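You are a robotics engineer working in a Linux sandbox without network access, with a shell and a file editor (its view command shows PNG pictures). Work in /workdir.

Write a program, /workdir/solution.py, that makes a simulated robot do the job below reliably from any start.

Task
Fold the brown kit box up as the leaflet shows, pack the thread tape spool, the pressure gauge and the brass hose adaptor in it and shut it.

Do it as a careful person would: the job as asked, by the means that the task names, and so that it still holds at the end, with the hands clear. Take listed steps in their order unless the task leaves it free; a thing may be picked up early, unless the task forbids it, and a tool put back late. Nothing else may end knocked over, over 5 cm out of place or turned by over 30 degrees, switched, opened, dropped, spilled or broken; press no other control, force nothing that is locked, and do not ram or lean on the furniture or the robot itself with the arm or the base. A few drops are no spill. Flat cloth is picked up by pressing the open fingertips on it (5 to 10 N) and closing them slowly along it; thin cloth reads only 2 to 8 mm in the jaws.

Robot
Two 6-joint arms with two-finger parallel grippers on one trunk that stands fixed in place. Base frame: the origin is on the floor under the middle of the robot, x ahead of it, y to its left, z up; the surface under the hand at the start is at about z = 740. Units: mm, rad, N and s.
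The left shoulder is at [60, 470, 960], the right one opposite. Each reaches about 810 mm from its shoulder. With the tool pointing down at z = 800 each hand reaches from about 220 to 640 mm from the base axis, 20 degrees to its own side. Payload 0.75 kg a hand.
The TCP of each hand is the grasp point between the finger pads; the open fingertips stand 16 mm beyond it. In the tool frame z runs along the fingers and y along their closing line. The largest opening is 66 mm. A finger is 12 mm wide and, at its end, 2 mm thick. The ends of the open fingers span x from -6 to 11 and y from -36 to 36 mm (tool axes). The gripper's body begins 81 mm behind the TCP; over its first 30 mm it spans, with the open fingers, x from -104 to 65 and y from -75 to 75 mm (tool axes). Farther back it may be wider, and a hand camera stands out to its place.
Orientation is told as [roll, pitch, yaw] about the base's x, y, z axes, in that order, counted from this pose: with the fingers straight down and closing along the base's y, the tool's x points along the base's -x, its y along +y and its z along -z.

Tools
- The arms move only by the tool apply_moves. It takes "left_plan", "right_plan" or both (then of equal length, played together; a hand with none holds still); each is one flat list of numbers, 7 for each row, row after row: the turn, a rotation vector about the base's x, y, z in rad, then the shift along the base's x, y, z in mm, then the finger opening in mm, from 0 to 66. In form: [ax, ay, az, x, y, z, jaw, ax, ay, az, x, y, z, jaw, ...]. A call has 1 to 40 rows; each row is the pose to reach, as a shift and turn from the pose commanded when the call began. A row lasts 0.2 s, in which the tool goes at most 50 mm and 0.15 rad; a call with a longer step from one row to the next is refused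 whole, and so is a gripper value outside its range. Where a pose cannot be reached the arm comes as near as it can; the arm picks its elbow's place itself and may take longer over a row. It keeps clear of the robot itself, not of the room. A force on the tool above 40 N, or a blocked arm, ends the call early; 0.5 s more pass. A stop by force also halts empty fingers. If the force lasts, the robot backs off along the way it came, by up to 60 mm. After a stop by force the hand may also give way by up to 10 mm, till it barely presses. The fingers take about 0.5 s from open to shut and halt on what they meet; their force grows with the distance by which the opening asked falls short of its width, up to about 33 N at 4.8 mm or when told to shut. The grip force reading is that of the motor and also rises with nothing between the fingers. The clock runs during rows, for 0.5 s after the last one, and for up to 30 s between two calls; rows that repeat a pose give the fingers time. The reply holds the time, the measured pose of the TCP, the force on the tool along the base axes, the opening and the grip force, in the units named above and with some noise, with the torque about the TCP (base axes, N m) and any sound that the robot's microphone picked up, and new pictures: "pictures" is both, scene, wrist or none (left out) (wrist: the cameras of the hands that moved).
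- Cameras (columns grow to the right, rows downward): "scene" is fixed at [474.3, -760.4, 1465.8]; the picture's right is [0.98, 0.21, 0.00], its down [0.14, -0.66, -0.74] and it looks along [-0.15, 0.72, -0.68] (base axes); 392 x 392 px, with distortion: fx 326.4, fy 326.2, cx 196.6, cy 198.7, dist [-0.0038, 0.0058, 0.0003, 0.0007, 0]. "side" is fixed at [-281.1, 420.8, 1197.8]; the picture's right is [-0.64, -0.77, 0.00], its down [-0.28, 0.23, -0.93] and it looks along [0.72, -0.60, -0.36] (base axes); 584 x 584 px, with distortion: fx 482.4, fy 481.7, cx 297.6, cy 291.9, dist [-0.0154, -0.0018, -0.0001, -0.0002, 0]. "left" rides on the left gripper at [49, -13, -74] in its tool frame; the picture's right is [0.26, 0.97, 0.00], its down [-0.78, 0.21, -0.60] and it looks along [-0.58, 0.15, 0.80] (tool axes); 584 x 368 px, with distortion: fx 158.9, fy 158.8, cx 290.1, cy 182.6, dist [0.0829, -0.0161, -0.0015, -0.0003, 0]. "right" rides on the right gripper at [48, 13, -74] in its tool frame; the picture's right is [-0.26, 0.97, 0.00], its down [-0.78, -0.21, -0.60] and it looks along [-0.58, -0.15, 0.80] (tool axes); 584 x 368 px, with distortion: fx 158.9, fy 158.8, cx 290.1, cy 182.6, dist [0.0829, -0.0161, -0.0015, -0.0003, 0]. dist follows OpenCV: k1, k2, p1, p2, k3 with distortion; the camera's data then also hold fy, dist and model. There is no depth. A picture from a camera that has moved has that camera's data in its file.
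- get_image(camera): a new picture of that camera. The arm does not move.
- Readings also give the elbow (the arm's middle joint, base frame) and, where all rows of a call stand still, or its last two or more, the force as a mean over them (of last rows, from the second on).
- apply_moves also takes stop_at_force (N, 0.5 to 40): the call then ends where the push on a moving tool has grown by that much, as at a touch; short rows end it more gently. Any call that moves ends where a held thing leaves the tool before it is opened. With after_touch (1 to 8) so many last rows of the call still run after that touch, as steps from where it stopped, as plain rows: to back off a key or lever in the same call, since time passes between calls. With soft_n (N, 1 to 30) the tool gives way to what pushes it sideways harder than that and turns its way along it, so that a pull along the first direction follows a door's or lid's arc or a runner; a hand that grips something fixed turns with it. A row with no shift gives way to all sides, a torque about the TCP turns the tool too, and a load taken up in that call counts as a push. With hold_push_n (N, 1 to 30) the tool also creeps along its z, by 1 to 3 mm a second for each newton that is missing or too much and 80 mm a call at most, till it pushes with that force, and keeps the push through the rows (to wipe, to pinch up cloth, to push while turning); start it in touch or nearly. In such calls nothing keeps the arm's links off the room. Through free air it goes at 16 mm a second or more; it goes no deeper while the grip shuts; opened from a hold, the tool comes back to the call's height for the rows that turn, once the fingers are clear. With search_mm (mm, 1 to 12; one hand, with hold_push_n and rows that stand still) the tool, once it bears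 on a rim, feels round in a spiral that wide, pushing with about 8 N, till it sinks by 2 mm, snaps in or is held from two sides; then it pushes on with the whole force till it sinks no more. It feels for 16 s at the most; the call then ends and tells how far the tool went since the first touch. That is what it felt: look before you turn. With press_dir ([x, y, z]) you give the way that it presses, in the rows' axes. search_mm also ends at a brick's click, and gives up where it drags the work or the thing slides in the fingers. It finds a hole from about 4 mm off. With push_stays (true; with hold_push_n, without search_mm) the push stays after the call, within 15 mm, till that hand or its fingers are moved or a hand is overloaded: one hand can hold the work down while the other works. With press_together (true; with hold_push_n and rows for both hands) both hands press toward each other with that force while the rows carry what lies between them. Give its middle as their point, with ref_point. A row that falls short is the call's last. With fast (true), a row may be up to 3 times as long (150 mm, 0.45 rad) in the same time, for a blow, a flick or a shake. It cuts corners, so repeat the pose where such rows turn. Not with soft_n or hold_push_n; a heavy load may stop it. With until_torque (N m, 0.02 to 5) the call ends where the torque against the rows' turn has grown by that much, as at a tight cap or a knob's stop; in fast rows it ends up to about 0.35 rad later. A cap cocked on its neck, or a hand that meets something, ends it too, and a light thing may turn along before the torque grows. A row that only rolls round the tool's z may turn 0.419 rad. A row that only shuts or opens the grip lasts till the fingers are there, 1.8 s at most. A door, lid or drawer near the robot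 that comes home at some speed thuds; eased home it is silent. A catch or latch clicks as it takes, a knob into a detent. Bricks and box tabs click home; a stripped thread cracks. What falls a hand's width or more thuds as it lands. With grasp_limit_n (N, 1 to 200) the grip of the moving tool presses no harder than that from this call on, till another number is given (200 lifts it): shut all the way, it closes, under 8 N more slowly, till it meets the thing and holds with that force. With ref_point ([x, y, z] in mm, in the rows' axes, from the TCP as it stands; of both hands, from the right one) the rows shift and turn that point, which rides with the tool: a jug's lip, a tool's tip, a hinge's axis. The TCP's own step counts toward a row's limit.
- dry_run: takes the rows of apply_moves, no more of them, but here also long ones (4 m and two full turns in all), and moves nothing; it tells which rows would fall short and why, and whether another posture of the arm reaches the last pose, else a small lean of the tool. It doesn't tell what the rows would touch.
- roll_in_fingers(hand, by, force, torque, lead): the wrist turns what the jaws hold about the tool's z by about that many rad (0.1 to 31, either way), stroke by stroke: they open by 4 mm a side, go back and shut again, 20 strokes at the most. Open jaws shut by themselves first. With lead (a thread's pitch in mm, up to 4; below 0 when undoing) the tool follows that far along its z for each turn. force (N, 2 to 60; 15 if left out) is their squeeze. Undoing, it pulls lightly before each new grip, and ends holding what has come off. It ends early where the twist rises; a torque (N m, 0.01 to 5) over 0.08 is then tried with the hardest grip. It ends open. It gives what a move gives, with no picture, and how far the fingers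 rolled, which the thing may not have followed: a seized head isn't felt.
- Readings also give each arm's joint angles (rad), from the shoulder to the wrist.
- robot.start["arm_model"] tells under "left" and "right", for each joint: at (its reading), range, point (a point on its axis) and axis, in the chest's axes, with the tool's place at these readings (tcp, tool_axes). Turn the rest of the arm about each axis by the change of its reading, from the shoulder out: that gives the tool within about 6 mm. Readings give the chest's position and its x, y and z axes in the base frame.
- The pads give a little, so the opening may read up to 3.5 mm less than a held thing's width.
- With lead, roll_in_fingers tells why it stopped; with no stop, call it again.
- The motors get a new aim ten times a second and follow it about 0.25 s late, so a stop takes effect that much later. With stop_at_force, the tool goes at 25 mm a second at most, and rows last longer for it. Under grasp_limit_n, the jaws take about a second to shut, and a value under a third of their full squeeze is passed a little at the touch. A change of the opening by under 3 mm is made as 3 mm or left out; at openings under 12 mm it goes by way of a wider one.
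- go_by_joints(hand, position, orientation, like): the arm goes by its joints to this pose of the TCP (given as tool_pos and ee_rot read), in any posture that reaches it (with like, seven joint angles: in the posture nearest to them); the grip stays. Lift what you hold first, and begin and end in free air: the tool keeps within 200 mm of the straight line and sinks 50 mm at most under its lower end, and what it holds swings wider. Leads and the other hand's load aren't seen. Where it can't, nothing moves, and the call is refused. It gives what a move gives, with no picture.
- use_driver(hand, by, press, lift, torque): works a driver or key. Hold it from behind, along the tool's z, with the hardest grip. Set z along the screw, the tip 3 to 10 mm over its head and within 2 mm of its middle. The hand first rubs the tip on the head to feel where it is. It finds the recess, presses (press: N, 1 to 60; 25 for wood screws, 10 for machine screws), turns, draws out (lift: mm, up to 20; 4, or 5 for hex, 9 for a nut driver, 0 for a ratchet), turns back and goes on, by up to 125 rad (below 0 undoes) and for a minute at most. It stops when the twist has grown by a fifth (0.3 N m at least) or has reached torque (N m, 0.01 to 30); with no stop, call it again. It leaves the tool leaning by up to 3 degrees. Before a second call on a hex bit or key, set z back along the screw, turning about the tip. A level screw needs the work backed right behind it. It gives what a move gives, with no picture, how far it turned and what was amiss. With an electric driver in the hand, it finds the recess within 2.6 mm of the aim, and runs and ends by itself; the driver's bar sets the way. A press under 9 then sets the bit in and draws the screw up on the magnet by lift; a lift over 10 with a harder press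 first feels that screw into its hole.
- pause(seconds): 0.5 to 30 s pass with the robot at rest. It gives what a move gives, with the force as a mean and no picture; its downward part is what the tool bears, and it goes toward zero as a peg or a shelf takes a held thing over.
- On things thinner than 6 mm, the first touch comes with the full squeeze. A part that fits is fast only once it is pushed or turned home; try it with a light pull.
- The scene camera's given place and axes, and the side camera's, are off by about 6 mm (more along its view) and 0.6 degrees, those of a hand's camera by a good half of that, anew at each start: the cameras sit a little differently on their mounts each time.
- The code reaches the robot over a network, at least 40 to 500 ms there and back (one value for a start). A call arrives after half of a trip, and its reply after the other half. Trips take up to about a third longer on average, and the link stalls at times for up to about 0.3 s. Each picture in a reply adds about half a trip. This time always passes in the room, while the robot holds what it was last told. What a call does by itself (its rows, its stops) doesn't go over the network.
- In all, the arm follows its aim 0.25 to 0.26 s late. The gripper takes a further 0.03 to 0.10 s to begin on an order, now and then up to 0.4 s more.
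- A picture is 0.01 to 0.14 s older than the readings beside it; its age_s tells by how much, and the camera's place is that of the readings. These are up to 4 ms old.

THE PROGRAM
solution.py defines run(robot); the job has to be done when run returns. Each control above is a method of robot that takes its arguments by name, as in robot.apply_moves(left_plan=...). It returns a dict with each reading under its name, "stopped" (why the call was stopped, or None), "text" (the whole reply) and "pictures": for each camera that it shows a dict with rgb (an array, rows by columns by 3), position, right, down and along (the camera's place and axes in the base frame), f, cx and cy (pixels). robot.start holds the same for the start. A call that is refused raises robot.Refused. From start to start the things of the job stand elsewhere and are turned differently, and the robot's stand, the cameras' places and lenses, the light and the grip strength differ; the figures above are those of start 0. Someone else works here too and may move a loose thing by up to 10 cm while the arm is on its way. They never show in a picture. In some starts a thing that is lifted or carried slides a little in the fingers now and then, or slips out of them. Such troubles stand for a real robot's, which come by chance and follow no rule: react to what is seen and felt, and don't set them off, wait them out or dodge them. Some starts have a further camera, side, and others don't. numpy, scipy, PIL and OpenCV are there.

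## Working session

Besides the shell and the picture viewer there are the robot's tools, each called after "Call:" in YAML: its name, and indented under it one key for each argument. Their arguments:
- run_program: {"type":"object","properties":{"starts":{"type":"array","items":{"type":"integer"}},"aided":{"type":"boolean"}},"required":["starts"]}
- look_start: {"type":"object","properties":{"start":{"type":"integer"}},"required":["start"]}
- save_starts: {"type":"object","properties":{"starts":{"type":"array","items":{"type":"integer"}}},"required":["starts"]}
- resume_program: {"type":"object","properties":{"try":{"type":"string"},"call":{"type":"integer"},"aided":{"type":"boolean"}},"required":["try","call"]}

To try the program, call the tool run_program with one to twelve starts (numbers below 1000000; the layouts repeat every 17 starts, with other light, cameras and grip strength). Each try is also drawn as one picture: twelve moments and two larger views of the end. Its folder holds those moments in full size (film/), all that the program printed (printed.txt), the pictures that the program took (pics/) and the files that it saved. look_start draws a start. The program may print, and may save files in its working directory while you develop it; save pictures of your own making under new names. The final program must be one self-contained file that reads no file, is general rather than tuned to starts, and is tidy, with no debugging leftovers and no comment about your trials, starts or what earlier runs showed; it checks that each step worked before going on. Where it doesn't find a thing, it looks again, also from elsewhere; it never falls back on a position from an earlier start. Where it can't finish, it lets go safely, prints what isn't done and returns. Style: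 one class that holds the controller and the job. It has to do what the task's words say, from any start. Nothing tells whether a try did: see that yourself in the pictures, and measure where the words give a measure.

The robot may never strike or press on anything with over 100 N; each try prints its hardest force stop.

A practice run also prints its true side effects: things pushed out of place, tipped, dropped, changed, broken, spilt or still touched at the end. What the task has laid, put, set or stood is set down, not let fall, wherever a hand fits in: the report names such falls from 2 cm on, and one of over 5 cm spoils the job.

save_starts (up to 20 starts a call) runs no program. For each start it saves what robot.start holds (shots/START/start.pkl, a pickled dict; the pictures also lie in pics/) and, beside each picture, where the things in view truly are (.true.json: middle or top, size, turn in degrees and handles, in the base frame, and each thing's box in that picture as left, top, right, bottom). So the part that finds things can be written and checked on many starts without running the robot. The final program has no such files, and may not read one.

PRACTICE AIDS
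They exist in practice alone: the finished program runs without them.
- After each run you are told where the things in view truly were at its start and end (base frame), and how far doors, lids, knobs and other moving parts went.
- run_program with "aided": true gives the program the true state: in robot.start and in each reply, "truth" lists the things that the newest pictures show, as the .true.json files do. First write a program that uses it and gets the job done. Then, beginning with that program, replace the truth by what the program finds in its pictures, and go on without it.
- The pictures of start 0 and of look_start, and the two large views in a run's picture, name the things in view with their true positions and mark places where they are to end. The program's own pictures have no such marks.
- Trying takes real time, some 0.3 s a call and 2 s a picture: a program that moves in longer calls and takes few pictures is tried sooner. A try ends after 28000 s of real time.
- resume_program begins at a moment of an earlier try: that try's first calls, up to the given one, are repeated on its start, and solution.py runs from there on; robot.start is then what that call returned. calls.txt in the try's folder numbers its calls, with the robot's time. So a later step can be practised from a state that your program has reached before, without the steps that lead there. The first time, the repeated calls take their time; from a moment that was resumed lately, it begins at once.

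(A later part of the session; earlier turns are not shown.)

```bash
cd /workdir; cat part_head.py part_motion.py
```

```text
"""Fold the kit box, pack the spool, the gauge and the adaptor in it and shut it.

Lengths are in mm, angles of the card in degrees, everything else in radians.
The box frame lies in the middle of the base: x along its long side, y toward the lid.
"""
import cv2
import numpy as np
from scipy.sparse.csgraph import shortest_path
from scipy.spatial.transform import Rotation

HANDS = ('left', 'right')
OTHER = {'left': 'right', 'right': 'left'}
X, Y, Z = np.eye(3)
TABLE = 740.0
PLATE = (200.0, 876.0)                       # the robot's own plate reaches to this x and z
PUSH_JAW = 30.0                              # the opening when one pad pushes a panel
HALF = 1.4                                   # half the thickness of the card

# The arms: links, limits, joint friction (as lag) and joint stiffness (N mm / rad).
UPPER, FORE, HAND = np.array([59.5, 0, 300.0]), 300.0, 199.7
Q_LOW = np.array([-3.05, -1.81, 0.04, -3.05, 0.15, -3.05])
Q_HIGH = np.array([3.05, 1.22, 3.10, 3.05, 2.19, 3.05])
PLAY = np.array([3.9, 11.8, 8.0, 2.7, 2.6, 5.5]) / 1000
STIFF = np.array([75, 265, 200, 55, 200, 15]) * 1000.0
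DOWN = np.diag([-1.0, 1.0, -1.0])            # the tool pointing straight down
TIP = np.array([4.3, 0, 15.7])               # from the TCP to the middle of the fingertips

# The gripper as balls (x, y, z, radius) about TIP; those of a finger move with the jaw.
FINGER_BALLS = np.array([[0, 1, -5, 6], [-1, 4, -16, 9], [-2, 8, -32, 14], [-3, 13, -52, 20], [-4, 17, -76, 25]])
BODY_BALLS = np.array([[-4, -56, -110, 26], [-4, -20, -110, 28], [-4, 20, -110, 28], [-4, 56, -110, 26],
                       [44, -10, -94, 21], [44, 10, -94, 21], [-85, 0, -135, 38], [-45, 0, -140, 32],
                       [-4, 0, -150, 36], [-4, 0, -185, 38], [-4, 0, -218, 46]])
# Corners of one finger about TIP, y from its pad: at its end and 30 mm up.
FINGER_END = np.array([[4.9, 0, 0.4], [4.9, 2, 0.4], [-4.9, 2, -0.4], [-4.9, 0, -0.4]])
FINGER_UP = np.array([[10.7, 0, -30], [10.7, 14.5, -30], [-15.6, 14.5, -30], [-15.6, 0, -30]])


def mirrored(half):
    return half + [(-x, y) for x, y in half[::-1]]


# The blank: name -> parent, a point of the crease, the way the panel lies from it, outline.
PANELS = {
    'base': (None, (0, 0), (0, 1), mirrored([(81.5, -66.6), (81.5, 66.6)])),
    'front': ('base', (0, -66.6), (0, -1), mirrored([(81.5, -117.5), (81.5, -66.6)])),
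    'top': ('front', (0, -117.5), (0, -1), mirrored([(79.5, -124.4), (79.5, -117.5)])),
    'inner': ('top', (0, -124.4), (0, -1), mirrored([(77, -171.9), (79.3, -124.4)])),
    'back': ('base', (0, 66.6), (0, 1), mirrored([(80.3, 66.6), (80.3, 117.7)])),
    'lid': ('back', (0, 117.7), (0, 1), mirrored([(77.5, 117.7), (77.5, 240.6)])),
    'flap': ('lid', (0, 240.6), (0, 1), mirrored([(72.3, 240.6), (60.5, 282.6)])),
}
for end, sign in (('+', 1), ('-', -1)):
    for name, parent, crease, way, corners in (
            ('side', 'base', (81.5, 0), (1, 0), [(81.5, -63.3), (132.9, -63.3), (132.9, 63.3), (81.5, 63.3)]),
            ('front ear', 'side' + end, (0, -63.3), (0, -1),
             [(83.1, -121.4), (121, -121.4), (130.9, -101.4), (130.9, -63.3), (83.1, -63.3)]),
            ('back ear', 'side' + end, (0, 63.3), (0, 1),
             [(83.1, 63.3), (130.9, 63.3), (130.9, 101.4), (121, 121.4), (83.1, 121.4)]),
            ('wing', 'lid', (77.3, 0), (1, 0),
             [(77.3, 122.5), (94.7, 130.8), (109.8, 150.7), (120.1, 171.2), (120.1, 216.8), (77.3, 233.5)])):
        PANELS[name + end] = (parent, (sign * crease[0], crease[1]), (sign * way[0], way[1]),
                              [(sign * x, y) for x, y in corners][::sign])
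NAMES = list(PANELS)
HINGES = NAMES[1:]

# What is estimated from the pictures: the errors of arms and cameras, and the box.
SLOT, SPREAD = {}, []
for key, spread in (
        *[(hand, [.02, .015, .02, .05, .04, .045] + [2] * 3 + [1.5] * 3 + [.005] * 3) for hand in HANDS],
        *[(hand + ' here', [1.1] * 3 + [.005] * 3) for hand in HANDS],
        *[(camera, [6] * 3 + [.011] * 3) for camera in ('scene', 'side')],
        ('box', [20, 20, .1]), ('folds', [.01] * len(HINGES))):
    SLOT[key] = slice(len(SPREAD), len(SPREAD) + len(spread))
    SPREAD += spread
SPREAD = np.array(SPREAD, float)


def turn(vector):
    return Rotation.from_rotvec(vector).as_matrix()


def turn_of(matrix):
    return Rotation.from_matrix(matrix).as_rotvec()


def about(axis, angle):
    """Rotation matrices about the y (1) or z (2) axis, for any array of angles."""
    angle = np.asarray(angle, float)
    a, b = (axis + 1) % 3, (axis + 2) % 3
    out = np.zeros(angle.shape + (3, 3))
    out[..., axis, axis] = 1
    out[..., a, a] = out[..., b, b] = np.cos(angle)
    out[..., b, a] = np.sin(angle)
    out[..., a, b] = -np.sin(angle)
    return out


def unit(v):
    return v / (np.linalg.norm(v, axis=-1, keepdims=True) + 1e-12)


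def apply(matrix, v):
    return (matrix @ np.asarray(v, float)[..., None])[..., 0]


def wrap(angle):
    return (angle + np.pi) % (2 * np.pi) - np.pi


def leaning(toward, tilt, roll=0):
    """The tool tilted so that it points down and toward an azimuth, rolled first (degrees)."""
    a = np.radians(toward)
    return turn(np.radians(tilt) * np.array([np.sin(a), -np.cos(a), 0])) @ about(2, np.radians(roll)) @ DOWN


def project(view, points):
    """Pixels of points in a view; points behind the lens land far outside the picture."""
    p = (points - view['eye']) @ view['axes']
    depth = np.maximum(p[..., 2], 1e-3)
    x, y = p[..., 0] / depth, p[..., 1] / depth
    k1, k2, p1, p2, _ = view['dist']
    r2 = np.minimum(x * x + y * y, 6)
    gain = 1 + k1 * r2 + k2 * r2 * r2
    u = (x * gain + 2 * p1 * x * y + p2 * (r2 + 2 * x * x)) * view['f'] + view['cx']
    v = (y * gain + p1 * (r2 + 2 * y * y) + 2 * p2 * x * y) * view['fy'] + view['cy']
    return np.where(((p[..., 2] < 1) | (r2 > 5))[..., None], -1e3, np.stack([u, v], -1))


def sample(image, pixels):
    pixels = np.asarray(pixels, np.float32)
    return cv2.remap(image, pixels[..., 0], pixels[..., 1], cv2.INTER_LINEAR)


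def peak(values, index):
    """The offset from an index to the top of the parabola through its neighbours, row by row."""
    rows = np.arange(len(index))
    a, b, c = (values[rows, index + k] for k in (-1, 0, 1))
    return np.clip((a - c) / np.minimum(2 * (a - 2 * b + c), -1e-6), -1, 1)


# The ways to hold the tool that the planner picks from, in the box frame: (toward, tilt, roll).
STANCES = np.array([(toward, tilt, roll) for tilt in (0, 10, 20, 30, 40, 50)
                    for toward in (range(0, 360, 30) if tilt else [0]) for roll in range(0, 360, 30)], float)
STANCE_AXES = np.array([leaning(*stance) for stance in STANCES])


class Trouble(Exception):
    """A step of the job could not be done."""


class KitBoxJob:
    """The controller of both arms, what they see, and the job."""

    def __init__(self, robot):
        self.robot = robot
        self.reading = dict(robot.start)
        self.fixed = [c for c in ('scene', 'side') if c in robot.start['pictures']]
        chest = np.array(robot.start['chest position'])
        self.shoulder = {h: chest + robot.start['arm_model'][h]['point'][1] for h in HANDS}
        self.state, self.doubt = np.zeros(len(SPREAD)), np.diag(SPREAD ** 2)
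        self.mount, self.looked_from = {}, {}
        self.aim = {h: self.joints(h) for h in HANDS}
        self.command = {h: (DOWN, self.read_pose(h)[1]) for h in HANDS}
        self.jaw = {h: float(np.clip(self.reading[h + '_opening'], 0, 66)) for h in HANDS}
        self.load = {h: np.zeros(3) for h in HANDS}
        self.drift = {h: np.zeros(6) for h in HANDS}
        self.lag = {h: np.r_[0, 0, -9, np.zeros(3), 0, -.005, -.004, 0, 0, 0, -.015, 0, PLAY] for h in HANDS}
        self.lag_doubt = {h: np.diag(np.r_[[3.0] * 3, [.002] * 3, [.008] * 6, .015, .015, PLAY * .25] ** 2)
                          for h in HANDS}
        self.obstacles = np.zeros((0, 3))
        self.parts = {}
        self.holder = None

    # ---- the arms -------------------------------------------------------------------------

    def arm_pose(self, hand, q):
        """Tool axes, TCP, elbow and wrist at joint angles q, as the robot reckons them."""
        waist = about(2, q[..., 0])
        elbow = self.shoulder[hand] + waist @ about(1, q[..., 1]) @ UPPER
        forearm = waist @ about(1, q[..., 1] + q[..., 2])
        wrist = elbow + forearm[..., 2] * FORE
        axes = forearm @ about(2, q[..., 3]) @ about(1, q[..., 4]) @ about(2, q[..., 5])
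        return axes, wrist + axes[..., 2] * HAND, elbow, wrist

    def arm_joints(self, hand, axes, tcp):
        """The inverse of arm_pose, elbow up; a pose too far away puts the elbow past its limit."""
        w = tcp - axes[..., 2] * HAND - self.shoulder[hand]
        far, upper, bend = np.linalg.norm(w, axis=-1), np.linalg.norm(UPPER), np.arctan2(UPPER[0], UPPER[2])
        q0 = np.arctan2(w[..., 1], w[..., 0])
        inner = np.arccos(np.clip((far ** 2 - upper ** 2 - FORE ** 2) / (2 * upper * FORE), -1, 1))
        q1 = (np.arctan2(np.hypot(w[..., 0], w[..., 1]), w[..., 2]) - bend
              - np.arctan2(FORE * np.sin(inner), upper + FORE * np.cos(inner)))
        q2 = inner + bend - np.maximum(far - upper - FORE + 1, 0)
        m = np.swapaxes(about(2, q0) @ about(1, q1 + q2), -1, -2) @ axes
        return np.stack([q0, q1, q2, np.arctan2(m[..., 1, 2], m[..., 0, 2]), np.arccos(np.clip(m[..., 2, 2], -1, 1)),
                         np.arctan2(m[..., 2, 1], -m[..., 2, 0])], -1)

    def jacobian(self, hand, q):
        axes, tcp, elbow, wrist = self.arm_pose(hand, q)
        waist = about(2, q[0])
        forearm = waist @ about(1, q[1] + q[2])
        spin = np.array([Z, waist[:, 1], waist[:, 1], forearm[:, 2], (forearm @ about(2, q[3]))[:, 1], axes[:, 2]])
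        points = np.array([self.shoulder[hand]] * 2 + [elbow] + [wrist] * 3)
        return np.vstack([np.cross(spin, tcp - points).T, spin.T])

    def read_pose(self, hand):
        axes = Rotation.from_euler('xyz', self.reading[hand + '_ee_rot']).as_matrix() @ DOWN
        return axes, np.array(self.reading[hand + '_tool_pos'], float)

    def joints(self, hand):
        return self.arm_joints(hand, *self.read_pose(hand))

    def pose(self, hand, q=None, state=None):
        """Where the hand truly is (tool axes, fingertips) when its joints read q."""
        state = self.state if state is None else state
        error, here = state[SLOT[hand]], state[SLOT[hand + ' here']]
        axes, tcp = self.arm_pose(hand, (self.joints(hand) if q is None else q) + error[:6])[:2]
        return axes @ turn(error[12:] + here[3:]), tcp + axes @ (TIP + error[9:12]) + error[6:9] + here[:3]

    def joints_for(self, hand, axes, tip):
        """The inverse of pose."""
        error, here = self.state[SLOT[hand]], self.state[SLOT[hand + ' here']]
        axes = axes @ turn(error[12:] + here[3:]).T
        return self.arm_joints(hand, axes, tip - axes @ (TIP + error[9:12]) - error[6:9] - here[:3]) - error[:6]

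    def lag_terms(self, hand, q, drift):
        """How the command has to lead the tool, per coefficient: offset, sag and friction."""
        J = self.jacobian(hand, q)
        _, _, elbow, wrist = self.arm_pose(hand, q)
        lever = [np.hypot(*(wrist - self.shoulder[hand])[:2]) / 500, np.hypot(*(wrist - elbow)[:2]) / 300]
        return np.hstack([np.eye(6), J, J[:, 1:3] * lever, J * drift]), J

    def rows_along(self, hand, stops, step=25.0):
        """Rows (joints, jaw, force) on straight lines through stops: (axes, tip, jaw, force), None to keep."""
        now = (*self.pose(hand, self.aim[hand]), self.jaw[hand], self.load[hand])
        rows = []
        for stop in stops:
            to = tuple(a if b is None else b for a, b in zip(now, (*stop, None, None, None, None)))
            swing = turn_of(to[0] @ now[0].T)
            count = max(1, np.linalg.norm(to[1] - now[1]) / step, np.linalg.norm(swing) / min(.11, step / 90),
                        np.linalg.norm(to[3] - now[3]) / 3)
            for t in np.linspace(0, 1, int(np.ceil(count)) + 1)[1:]:
                tip, jaw, force = (a + (b - a) * t for a, b in zip(now[1:], to[1:]))
                rows.append((self.joints_for(hand, turn(swing * t) @ now[0], tip), jaw, force))
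            now = to
        return rows

    def play(self, rows, rest=1, free=True, pictures=None, **options):
        """Run rows for one hand or both; free says that they end touching nothing."""
        count = max(len(r) for r in rows.values()) + rest
        plans = {}
        for hand, own in rows.items():
            last, drift, (axes, tcp), plans[hand] = self.aim[hand], self.drift[hand], self.command[hand], []
            for q, jaw, force in own + own[-1:] * (count - len(own)):
                if (q < Q_LOW).any() or (q > Q_HIGH).any():
                    raise Trouble(f'the {hand} arm cannot reach a pose')
                drift, last = np.clip(drift + (q - last) / .002, -1, 1), q
                terms, J = self.lag_terms(hand, q, drift)
                lead = terms @ self.lag[hand] + J @ (J[:3].T @ force / STIFF)
                want = self.arm_pose(hand, q)
                swing, shift = turn_of(turn(lead[3:]) @ want[0] @ axes.T), want[1] + lead[:3] - tcp
                axes = turn(swing * min(1, .148 / (np.linalg.norm(swing) + 1e-9))) @ axes
                tcp = tcp + shift * min(1, 49 / (np.linalg.norm(shift) + 1e-9))
                plans[hand].append((axes, tcp, jaw, q, drift, force))
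        for first in range(0, count, 40):
            call = dict(options, pictures=pictures) if pictures and first + 40 >= count else dict(options)
            for hand, plan in plans.items():
                axes0, tcp0 = self.command[hand]
                call[hand + '_plan'] = [float(v) for axes, tcp, jaw, *_ in plan[first:first + 40]
                                        for v in (*turn_of(axes @ axes0.T), *(tcp - tcp0), np.clip(jaw, 0, 66))]
            reply = self.robot.apply_moves(**call)
            self.reading.update(reply)
            for hand, plan in plans.items():
                axes, tcp, self.jaw[hand], self.aim[hand], self.drift[hand], self.load[hand] = plan[:first + 40][-1]
                self.command[hand] = (axes, tcp)
            if reply['stopped'] or 'out of reach' in reply['text']:
                for hand in plans:
                    self.lose_track(hand)
                return False
        for hand in plans:
            if free and hand != self.holder:
                self.learn_lag(hand)
        return True

    def lose_track(self, hand):
        """After a call that ended early the command is known only roughly."""
        self.aim[hand], self.command[hand] = self.joints(hand), self.read_pose(hand)
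        self.drift[hand], self.load[hand] = np.zeros(6), np.zeros(3)
        self.lag[hand][:6] = 0
        self.lag_doubt[hand][:6, :6] += np.diag([8.0] * 3 + [.02] * 3) ** 2

    def learn_lag(self, hand):
        terms, J = self.lag_terms(hand, self.aim[hand], self.drift[hand])
        miss = J @ (self.aim[hand] - self.joints(hand))
        doubt = self.lag_doubt[hand]
        doubt[:6, :6] += np.diag([.4] * 3 + [.0005] * 3) ** 2
        expected = terms @ doubt @ terms.T + np.diag([.9] * 3 + [.004] * 3) ** 2
        surprise = miss @ np.linalg.solve(expected, miss)
        gain = doubt @ terms.T @ np.linalg.inv(expected * max(1, surprise / 25))
        self.lag[hand] += gain @ miss
        doubt -= gain @ terms @ doubt

    def move(self, hand, stops, step=25.0, **how):
        """Move one hand; a hand that holds the box down leans against the push."""
        rows = {hand: self.rows_along(hand, stops, step)}
        other = OTHER[hand]
        if other == self.holder and not how.get('free', True):
            rows[other] = [(self.aim[other], self.jaw[other], np.r_[-.6 * force[:2], self.load[other][2]])
                           for _, _, force in rows[hand]]
        return self.play(rows, **how)

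    def set_jaw(self, hand, jaw, **how):
        return self.play({hand: [(self.aim[hand], jaw, self.load[hand])]}, free=False, **how)


    def wait(self, seconds):
        self.reading.update(self.robot.pause(seconds=seconds))
```

```bash
cd /workdir; cat part_job.py
```

```text
    # ---- small steps ----------------------------------------------------------------------

    def spot(self, name, point, folds=None):
        """A point of the flat blank as it lies in the room, with its panel's outward way and face normal."""
        axes, origin = self.frames(folds)[name][:2]
        return origin + axes @ np.r_[point, 0], axes @ np.r_[PANELS[name][2], 0], axes[:, 2]

    def at(self, x, y, z):
        axes, origin = self.box()
        return origin + axes @ [x, y, z]

    @staticmethod
    def finger_skin(axes, jaw=0.0, sides=(1, -1)):
        """Points on the edges of the fingers' last 40 mm, from the middle of the fingertips."""
        ring = np.linspace(FINGER_END, np.roll(FINGER_END, -1, 0), 4)[:-1].reshape(-1, 3)
        edges = FINGER_END + (FINGER_UP - FINGER_END) * np.linspace(0, 4 / 3, 21)[:, None, None]
        one = np.r_[ring, edges.reshape(-1, 3)] + Y * jaw / 2
        return np.concatenate([one * [1, side, 1] for side in sides]) @ np.swapaxes(axes, -1, -2)

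    def behind(self, name, point, folds, skin, side=1):
        """Where the end of a finger with this skin goes to touch a panel near a point, from under or (-1) over it."""
        axes, origin = self.frames(folds)[name][:2]
        corners = np.array(PANELS[name][3], float)
        normals = unit((np.roll(corners, -1, 0) - corners)[:, ::-1] * [1, -1])
        local = skin @ axes
        over = ((local[:, :2] + point) @ normals.T < (corners * normals).sum(1) + 1).all(1)
        return origin + axes @ np.r_[point, -side * (HALF + (side * local[over, 2]).max(initial=0))]

    def look(self, *cameras, reaches=(14, 8, 4, 2.5, 2)):
        return self.fit([self.shot(c) for c in cameras], reaches)

    def choose(self, hand, axes, tips, jaw, dislike, arms=(), touching=True):
        """The best of several ways to hold the tool along a track: its cost and its index."""
        tips = np.broadcast_to(tips, (len(axes),) + np.shape(tips)[-2:])
        some = np.flatnonzero(np.isfinite(dislike))
        cost = np.full(len(axes), np.inf)
        held = axes[some] if axes.ndim == 4 else axes[some, None]
        cost[some] = dislike[some] + self.strain(hand, held, tips[some], jaw, arms, self.scenery(), touching)
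        return cost.min(), int(cost.argmin())

    def swept(self, hand, axes, tips, jaw):
        tips = np.asarray(tips)
        centres, radii, _ = self.balls(hand, np.broadcast_to(axes, tips.shape + (3,)), tips, jaw)
        return np.c_[centres.reshape(-1, 3), np.tile(radii, len(tips))]

    def approach(self, hand, axes, tip, jaw):
        """Travel to a pose, with the other hand out of the way if it is idle, and look from there."""
        self.let_go(hand)
        other = OTHER[hand]
        if other != self.holder and self.gap(*self.balls(hand, axes, tip, jaw)[:2], self.body(other)) < 25:
            self.park(other)
        self.travel(hand, axes, tip, jaw, pictures='wrist')
        self.fit([self.shot(hand, self.reading)])

    def park(self, hand):
        self.let_go(hand)
        self.travel(hand, *self.parking(hand))

    def let_go(self, hand):
        if hand == self.holder:
            self.holder = None
            axes, tip = self.pose(hand)
            self.move(hand, [(None, tip + 3 * Z, None, np.zeros(3))], free=False, rest=0)
            self.move(hand, [(None, tip + 65 * Z)])
            self.loosen(2, .01)

    def plan_hold(self, hand, places, worker):
        """How a hand can press the card down at one of the places (x, y, dislike), clear of the other hand's balls."""
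        places = np.array(places, float)
        if self.holder == hand:
            here = (self.pose(hand)[1] - self.box()[1]) @ self.box()[0]
            body = self.body(hand)
            near = np.linalg.norm(places[:, :2] - here[:2], axis=1) < 15
            if (places[near, 2] < places[:, 2].min() + 1).any() and self.gap(body[:, :3], body[:, 3], worker) > 18:
                return -1.0, None, None
        axes = self.box()[0] @ STANCE_AXES
        dislike = np.where(STANCES[:, 2] % 60 == 0, (STANCES[:, 1] / 60) ** 2, np.inf)
        best = np.inf, None, None
        for x, y, extra in places[places[:, 2].argsort()]:
            if extra < best[0]:
                cost, index = self.choose(hand, axes, [self.at(x, y, 2), self.at(x, y, 60)], 0, dislike + extra, worker, False)
                if cost < best[0]:
                    best = cost, axes[index], (x, y)
        return best

    def hold(self, hand, axes, place, force=22.0):
        skin = self.finger_skin(axes)
        low = skin[skin[:, 2].argmin()]
        self.let_go(OTHER[hand])
        self.approach(hand, axes, self.at(*place, 65) - low, 0)
        touch = self.at(*place, HALF) - low
        self.move(hand, [(None, touch + 10 * Z)])
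        self.move(hand, [(None, touch), (None, touch, None, -force * Z)], 5, free=False)
        self.holder = hand
        self.loosen(3, .015)

    def plan_team(self, axes, tips, jaw, dislike, places, limit=np.inf):
        best = (limit, None, None, None)
        for hand in HANDS:
            cost, index = self.choose(hand, axes, tips, jaw, dislike)
            if cost - 1 < best[0]:
                extra, *hold = self.plan_hold(OTHER[hand], places, self.swept(hand, axes[index], tips[index], jaw))
                if cost + extra < best[0]:
                    best = cost + extra, hand, index, hold
        return best

    def team_up(self, axes, tips, jaw, dislike, places, force=22.0):
        """Pick the hand and the way to hold it for a track, and have the other hand hold the box down.

        Where the track is awkward to reach, the box is slid to a better place first.
        """
        tips = np.broadcast_to(tips, (len(axes),) + np.shape(tips)[-2:])
        for last in (False, False, True):
            cost, hand, index, hold = self.plan_team(axes, tips, jaw, dislike, places)
            self.note('team', cost, hand, index, hold and hold[1])
            if cost < 3 or last:
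                break
            state, holder, best = self.state.copy(), self.holder, (cost - 1.5, None)
            self.holder = None
            for far in (35, 70, 105, 140):
                for shift in about(2, np.arange(8) * np.pi / 4) @ X * far:
                    self.state[SLOT['box']] = state[SLOT['box']] + shift
                    if self.box_fits():
                        there = self.plan_team(axes, tips + shift, jaw, dislike, places, best[0] - far / 70)
                        if there[1]:
                            best = there[0] + far / 70, shift
            self.state, self.holder = state, holder
            if best[1] is None:
                break
            yaw, before = self.box()
            self.slide(best[1])
            swing = self.box()[0] @ yaw.T
            axes, tips = swing @ axes, (tips - before) @ swing.T + self.box()[1]
        if hand is None:
            raise Trouble('a part of the box is out of reach')
        if hold[0] is not None:
            self.hold(OTHER[hand], *hold, force)
        elif abs(self.load[self.holder][2] + force) > 1:
            self.move(self.holder, [(None, None, None, -force * Z)], free=False)
        return hand, axes[index], index

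    def box_fits(self):
        return self.box()[1][0] > 300

    def slide(self, shift):
        """Drag the box along the table with one fingertip."""
        self.note('slide', shift)
        goal = self.box()[1] + shift
        axes = self.box()[0] @ STANCE_AXES
        dislike = np.where(STANCES[:, 2] % 60 == 0, (STANCES[:, 1] / 60) ** 2, np.inf)
        track = [self.at(0, 20, 60), self.at(0, 20, 2), self.at(0, 20, 2) + shift]
        (cost, index), hand = min((self.choose(h, axes, track, 0, dislike), h) for h in HANDS)
        if not np.isfinite(cost):
            raise Trouble('the box is out of reach')
        self.hold(hand, axes[index], (0, 20), 8)
        for _ in range(3):
            shift = goal - self.box()[1]
            if np.linalg.norm(shift) < 8:
                break
            tip, drag = self.pose(hand)[1] * [1, 1, 0] + self.pose(hand, self.aim[hand])[1] * Z, unit(shift) * 3 - 8 * Z
            self.move(hand, [(None, tip, None, drag), (None, tip + shift), (None, None, None, -8 * Z)], 12, free=False, pictures='wrist')
            self.state[SLOT['box']] += (self.pose(hand)[1] - tip) * [1, 1, 0]
            self.loosen(6, .05)
            self.fit([self.shot(hand, self.reading), self.shot('scene')], (30, 18, 10, 5, 2.5, 2))
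            self.probe(hand, 'slid', False)

    # ---- folding --------------------------------------------------------------------------

    @staticmethod
    def bent(name, angle):
        """The crease angles that turn a panel by an angle; the inner wall hangs on a double crease."""
        return {'top': angle / 2, 'inner': angle / 2} if name == 'inner' else {name: angle}

    def arc(self, name, point, angles):
        return [self.spot(name, point, self.bent(name, a)) for a in angles]

    @staticmethod
    def pad_end(axes, way, jaw=PUSH_JAW):
        """From the middle of the open fingertips to the lower corner of the pad that lies toward a way."""
        corners = (FINGER_END[[0, 3]] + Y * jaw / 2 * np.sign(axes[:, 1] @ way)) @ axes.T
        return corners[corners[:, 2].argmin()]

    def pad_stances(self, way, leans, jaw=PUSH_JAW):
        """Ways to push against a direction with one pad of the open jaws: axes, the pad's end, dislike."""
        toward = np.degrees(np.arctan2(-way[1], -way[0]))
        options = [(lean, aside, roll) for lean in leans for aside in range(-36, 37, 9) for roll in (90, 270)]
        axes = np.array([leaning(toward, lean) @ DOWN @ turn(way * np.radians(aside)) @ leaning(0, 0, toward + roll)
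                         for lean, aside, roll in options])
        return (axes, np.array([self.pad_end(a, way, jaw) for a in axes]),
                np.array([(lean / 30) ** 2 + (aside / 30) ** 2 for lean, aside, _ in options]))

    def steer(self, point, way):
        """What to add to each newton of a push so that it points toward the holding hand."""
        aside, reach = np.cross(Z, way), self.pose(self.holder)[1] - point
        return aside * np.clip(reach @ aside / max(-reach @ way, 1), -.27, .27)

    def lift_stops(self, name, edge, end, push, crease):
        """Put the pad on the table beside a flat panel, push at its edge and raise it by friction."""
        (start, way, _), = self.arc(name, edge, [0])
        aside, outside = self.steer(start, way), start + way * 6 - Z * HALF - end
        stops = [(None, outside, None, -4 * Z), (None, outside - way * 6, None, -3 * Z),
                 (None, None, None, push * (aside - way) - 3 * Z), ()]
        for angle, (point, out, face) in zip(range(5, 46, 5), self.arc(name, edge, range(5, 46, 5))):
            stops.append((None, point - face * HALF - end, None, push * (aside - out) + face * crease * min(1, angle / 10)))
        return stops

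    def heel(self, name, angle):
        """The turn by which the hand leans back as it presses a panel over."""
        return turn(self.frames()[name][3] * -np.radians(np.clip((angle - 85) * .35, 0, 24)))

    def push_stops(self, name, edge, axes, end, first, last, crease):
        """With the pad under a panel's raised edge, swing the panel from one angle to another."""
        angles = np.linspace(first, last, int((last - first) / 11) + 2)
        aside, stops = self.steer(*self.spot(name, edge, self.bent(name, 0))[:2]), []
        for angle, (point, out, face) in zip(angles, self.arc(name, edge, angles)):
            under = axes[:, 2] if axes[:, 2] @ face < 0 else -out
            tip = point - face * HALF + under * np.clip((point[2] - TABLE - 4) * .8, 0, 13)
            strut = np.interp(angle, (20, 80), (7, 0))
            heel = self.heel(name, angle)
            pry = np.interp(angle, (136, 151), (0, 11.5)) if 'side' in name else 0
            stops.append((heel @ axes, tip - heel @ end, None, (aside - out) * strut + face * (crease * (1 + angle / 300) + pry)))
        return [stops[0][:2]] + stops

    def overfold(self, name, edge, further, holds, press_to, crease, dwell=9):
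        """Raise a flat panel by its edge, then press it over so that it springs back to about upright."""
        (start, way, _), = self.arc(name, edge, [0])
        inset = np.array(further) - np.array(PANELS[name][2]) * 13
        track = [start + way * 10, start + way * 10 + 50 * Z] + [p for p, _, _ in self.arc(name, inset, (20, 90, 120, press_to))]
        heels = np.array([self.heel(name, a) for a in (0, 0, 20, 90, 120, press_to)])
        axes, ends, dislike = self.pad_stances(way, (7, 13))
        hand, axes, index = self.team_up(heels @ axes[:, None], track - apply(heels, ends[:, None]), PUSH_JAW, dislike, holds)
        axes, way = axes[0], self.spot(name, edge)[1] * [1, 1, 0]
        end = self.pad_end(axes, way)
        self.approach(hand, axes, self.spot(name, edge)[0] + way * 8 + 30 * Z - end, PUSH_JAW)
        for _ in range(4):
            stops = self.lift_stops(name, edge, end, 13, crease)
            self.move(hand, [(None, stops[0][1] + 7 * Z)])
            self.move(hand, stops, 4, free=False)
            slipped = (self.pose(hand)[1] - stops[-1][1]) @ way < -7
            self.probe(hand, 'lifted')
            self.move(hand, [(None, stops[-1][1] + way * 8 + 8 * Z, None, np.zeros(3)), (None, stops[0][1] + way * 2 + 30 * Z)], 10, pictures='wrist')
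            self.loosen(3, .02)
            self.fit([self.shot(hand, self.reading)])
            self.probe(hand, 'rest', False)
            if not slipped:
                break
        else:
            raise Trouble(f'the {name} did not come up')
        rest = 19
        self.move(hand, [(None, self.at(*further, 5) + way * 8 - end)], 10)
        self.move(hand, self.push_stops(name, further, axes, end, rest, press_to, crease), 7, free=False, rest=2)
        self.probe(hand, 'pressed')
        if dwell:
            self.wait(dwell)
        stops = []
        back = np.linspace(press_to - 20, press_to * .45, 4)
        for angle, (point, _, face) in zip(back, self.arc(name, inset, back)):
            heel = self.heel(name, angle)
            stops.append((heel @ axes, point - face * 6 - heel @ end, None, np.zeros(3)))
        self.move(hand, stops + [(None, stops[-1][1] + 40 * Z)], 12)
        self.probe(hand, 'done')

    def raise_front(self, holds):
        """Raise the front wall by the edge of the inner wall, and bend that over the ears."""
        edge, grip, lean, jaw = (0, -171.9), (0, -155), 33, 30

        def tilted(angle):
            return turn(self.box()[0][:, 0] * np.radians(angle - lean))

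        def chain(front, rest):
            return {'front': front, 'top': rest * .6, 'inner': rest * .4}

        axes, ends, dislike = self.pad_stances(-self.box()[0][:, 1], (lean,), jaw)
        tilts = np.array([tilted(a) for a in (lean, lean, lean, 12, 45, 0)])
        track = np.array([self.at(0, -182, 0), self.at(0, -182, 50), self.at(0, -66, 88), self.at(0, -36, 30),
                          self.at(0, -95, 22), self.at(0, -90, 20)])
        hand, axes, _ = self.team_up(tilts @ axes[:, None], track - apply(tilts, ends[:, None]), jaw, dislike, holds, 18)
        axes, way = axes[0], -self.box()[0][:, 1]
        end = self.pad_end(axes, way, jaw)
        self.approach(hand, axes, self.at(0, -180, 30) - end, jaw)
        outside = self.at(0, -178, -HALF) - end
        stops = [(None, outside, None, -4 * Z), (None, outside - way * 6, None, -3 * Z), (None, None, None, -10 * way - 3 * Z), ()]
        for angle in range(4, 41, 4):
            point, out, face = self.spot('inner', edge, chain(angle, 0))
            stops.append((None, point - face * HALF - end, None, face * 2 - out * np.interp(angle, (8, 30), (10, 5))))
        self.move(hand, [(None, outside + 7 * Z)])
        self.move(hand, stops, 5, free=False)
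        self.probe(hand, 'lifted')
        self.move(hand, [(None, stops[-1][1] + way * 12, None, np.zeros(3)), (None, self.at(0, -184, 35) - end),
                         (None, self.at(0, -184, 10) - end)], 10, pictures='wrist')
        self.loosen(4, .03)
        self.fit([self.shot(hand, self.reading)])
        self.probe(hand, 'rest', False)
        folds = self.folds()
        stops = []
        for angle in np.linspace(folds['front'], 90, 10):
            point, out, face = self.spot('inner', edge, {'front': angle} if not stops else chain(angle, 14))
            under = axes[:, 2] if axes[:, 2] @ face < 0 else -out
            tip = point - face * HALF + under * np.clip(point[2] - TABLE - 5, 0, 17)
            stops.append((None, tip - end, None, (face * 2.6 - out * np.interp(angle, (30, 70), (2, 0))) * bool(stops)))
        self.move(hand, stops, 7, free=False)
        self.probe(hand, 'front up')
        stops = []
        for total in range(20, 141, 15):
            point, out, face = self.spot('inner', grip, chain(91, total))
            tilt = tilted(np.interp(total, (65, 140), (lean, 12)))
            stops.append((tilt @ axes, point - face * HALF - tilt @ end, None, face * 6.5 + out * np.interp(total, (80, 140), (0, 3))))
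        self.move(hand, stops[:3], 5, free=False)
        self.probe(hand, '50')
        self.move(hand, stops[3:6], 5, free=False)
        self.probe(hand, '95')
        self.move(hand, stops[6:], 5, free=False, rest=2)
        self.probe(hand, '140')
        stops = []
        for front, total in ((90, 115), (88, 90), (75, 70), (55, 60), (35, 55)):
            point, out, face = self.spot('inner', grip, chain(front, total))
            stops.append((axes, point - face * 6 - end, None, np.zeros(3)))
        self.move(hand, stops, 10)
        self.probe(hand, 'done')
        self.team = hand, axes

    def roll_front(self):
        """Press the front wall up with one finger, roll the inner wall over the ears with the other and pinch it home."""
        hand, axes = self.team
        along, way = self.box()[0][:, 0], -self.box()[0][:, 1]
        axes = turn(along * np.radians(45 - 33)) @ axes
        end = self.pad_end(axes, way, 66)
        stops = [(axes, self.at(0, -135, 50) - end, 66)]
        for angle in np.linspace(self.folds()['front'] - 8, 91, 7):
            point, out, face = self.spot('front', (0, -66.6 - 38), {'front': angle})
            stops.append((axes, point - face * HALF - end, None, face * np.interp(angle, (40, 90), (0, 6))))
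        self.move(hand, stops, 7, free=False)
        self.probe(hand, 'front up')
        stops = []
        for angle, height in ((65, 36), (90, 34), (105, 32), (120, 30), (135, 27), (150, 24), (165, 22), (180, 21)):
            point, _, face = self.spot('inner', (0, -156), {'front': 90, **self.bent('inner', angle)})
            inner, outer = point - face * HALF, self.at(0, -68, height)
            lean = np.arctan2((inner - outer)[2], (outer - inner) @ way)
            stops.append((turn(along * (lean - np.radians(45))) @ axes, (inner + outer) / 2,
                          np.linalg.norm(inner - outer), -5 * way - Z * np.interp(angle, (65, 120, 180), (0, 5, 2))))
        self.move(hand, stops[:2], 5, free=False)
        self.probe(hand, '90')
        self.move(hand, stops[2:5], 4, free=False)
        self.probe(hand, '135')
        self.move(hand, stops[5:], 4, free=False, rest=2)
        self.probe(hand, '180')
        self.move(hand, [(None, None, 0)], free=False, rest=3)
        self.probe(hand, 'shut')
        self.move(hand, [(None, None, 40, np.zeros(3)), (), ()], free=False, rest=2)
        self.probe(hand, 'open')

    def fold_ear(self, name, holds):
        """Pinch an ear from above and turn it about its crease, far enough that it stays across the box."""
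        side, sign, toward = PANELS[name][0], (1 if name[-1] == '+' else -1), PANELS[name][2][1]
        grip = (sign * 118.5, toward * 101.3)
        options = [(lean, flip) for lean in (-16, -8, 0, 8, 16) for flip in (1, -1)]
        grasps = np.array([about(2, np.radians(lean)) @ np.c_[Y * flip * -sign, Z * flip, -sign * X] for lean, flip in options])

        def poses(angles, upright=88):
            folds = [{name: a, side: upright} for a in angles]
            return (np.array([self.frames(f)[name][0] for f in folds]) @ grasps[:, None],
                    np.array([self.spot(name, grip, f)[0] for f in folds]))

        axes, tips = poses([self.folds()[name]] * 2 + [25, 65, 100, 125, 148])
        hand, _, index = self.team_up(axes, tips + np.eye(7)[0, :, None] * Z * 45, 20,
                                   np.array([(lean / 20) ** 2 for lean, _ in options]), holds, 12)
        self.approach(hand, poses([self.folds()[name]])[0][index, 0], self.spot(name, grip)[0] + 45 * Z, 40)
        angles = np.linspace(self.folds()[name], 148, 15)
        axes, tips = poses(angles)
        self.move(hand, [(axes[index, 0], self.spot(name, grip)[0])], 12)
        self.move(hand, [(None, tips[0], 12), (None, None, 0), (), ()] + list(zip(axes[index], tips)), 10, free=False, rest=2)
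        self.probe(hand, 'turned')
        self.wait(5)
        axes, tips = poses([130, 110, 95, 86])
        self.move(hand, list(zip(axes[index], tips)) + [(None, None, 30), (), (), (None, tips[-1] + 45 * Z)], 12)
        self.probe(hand, 'done')
```

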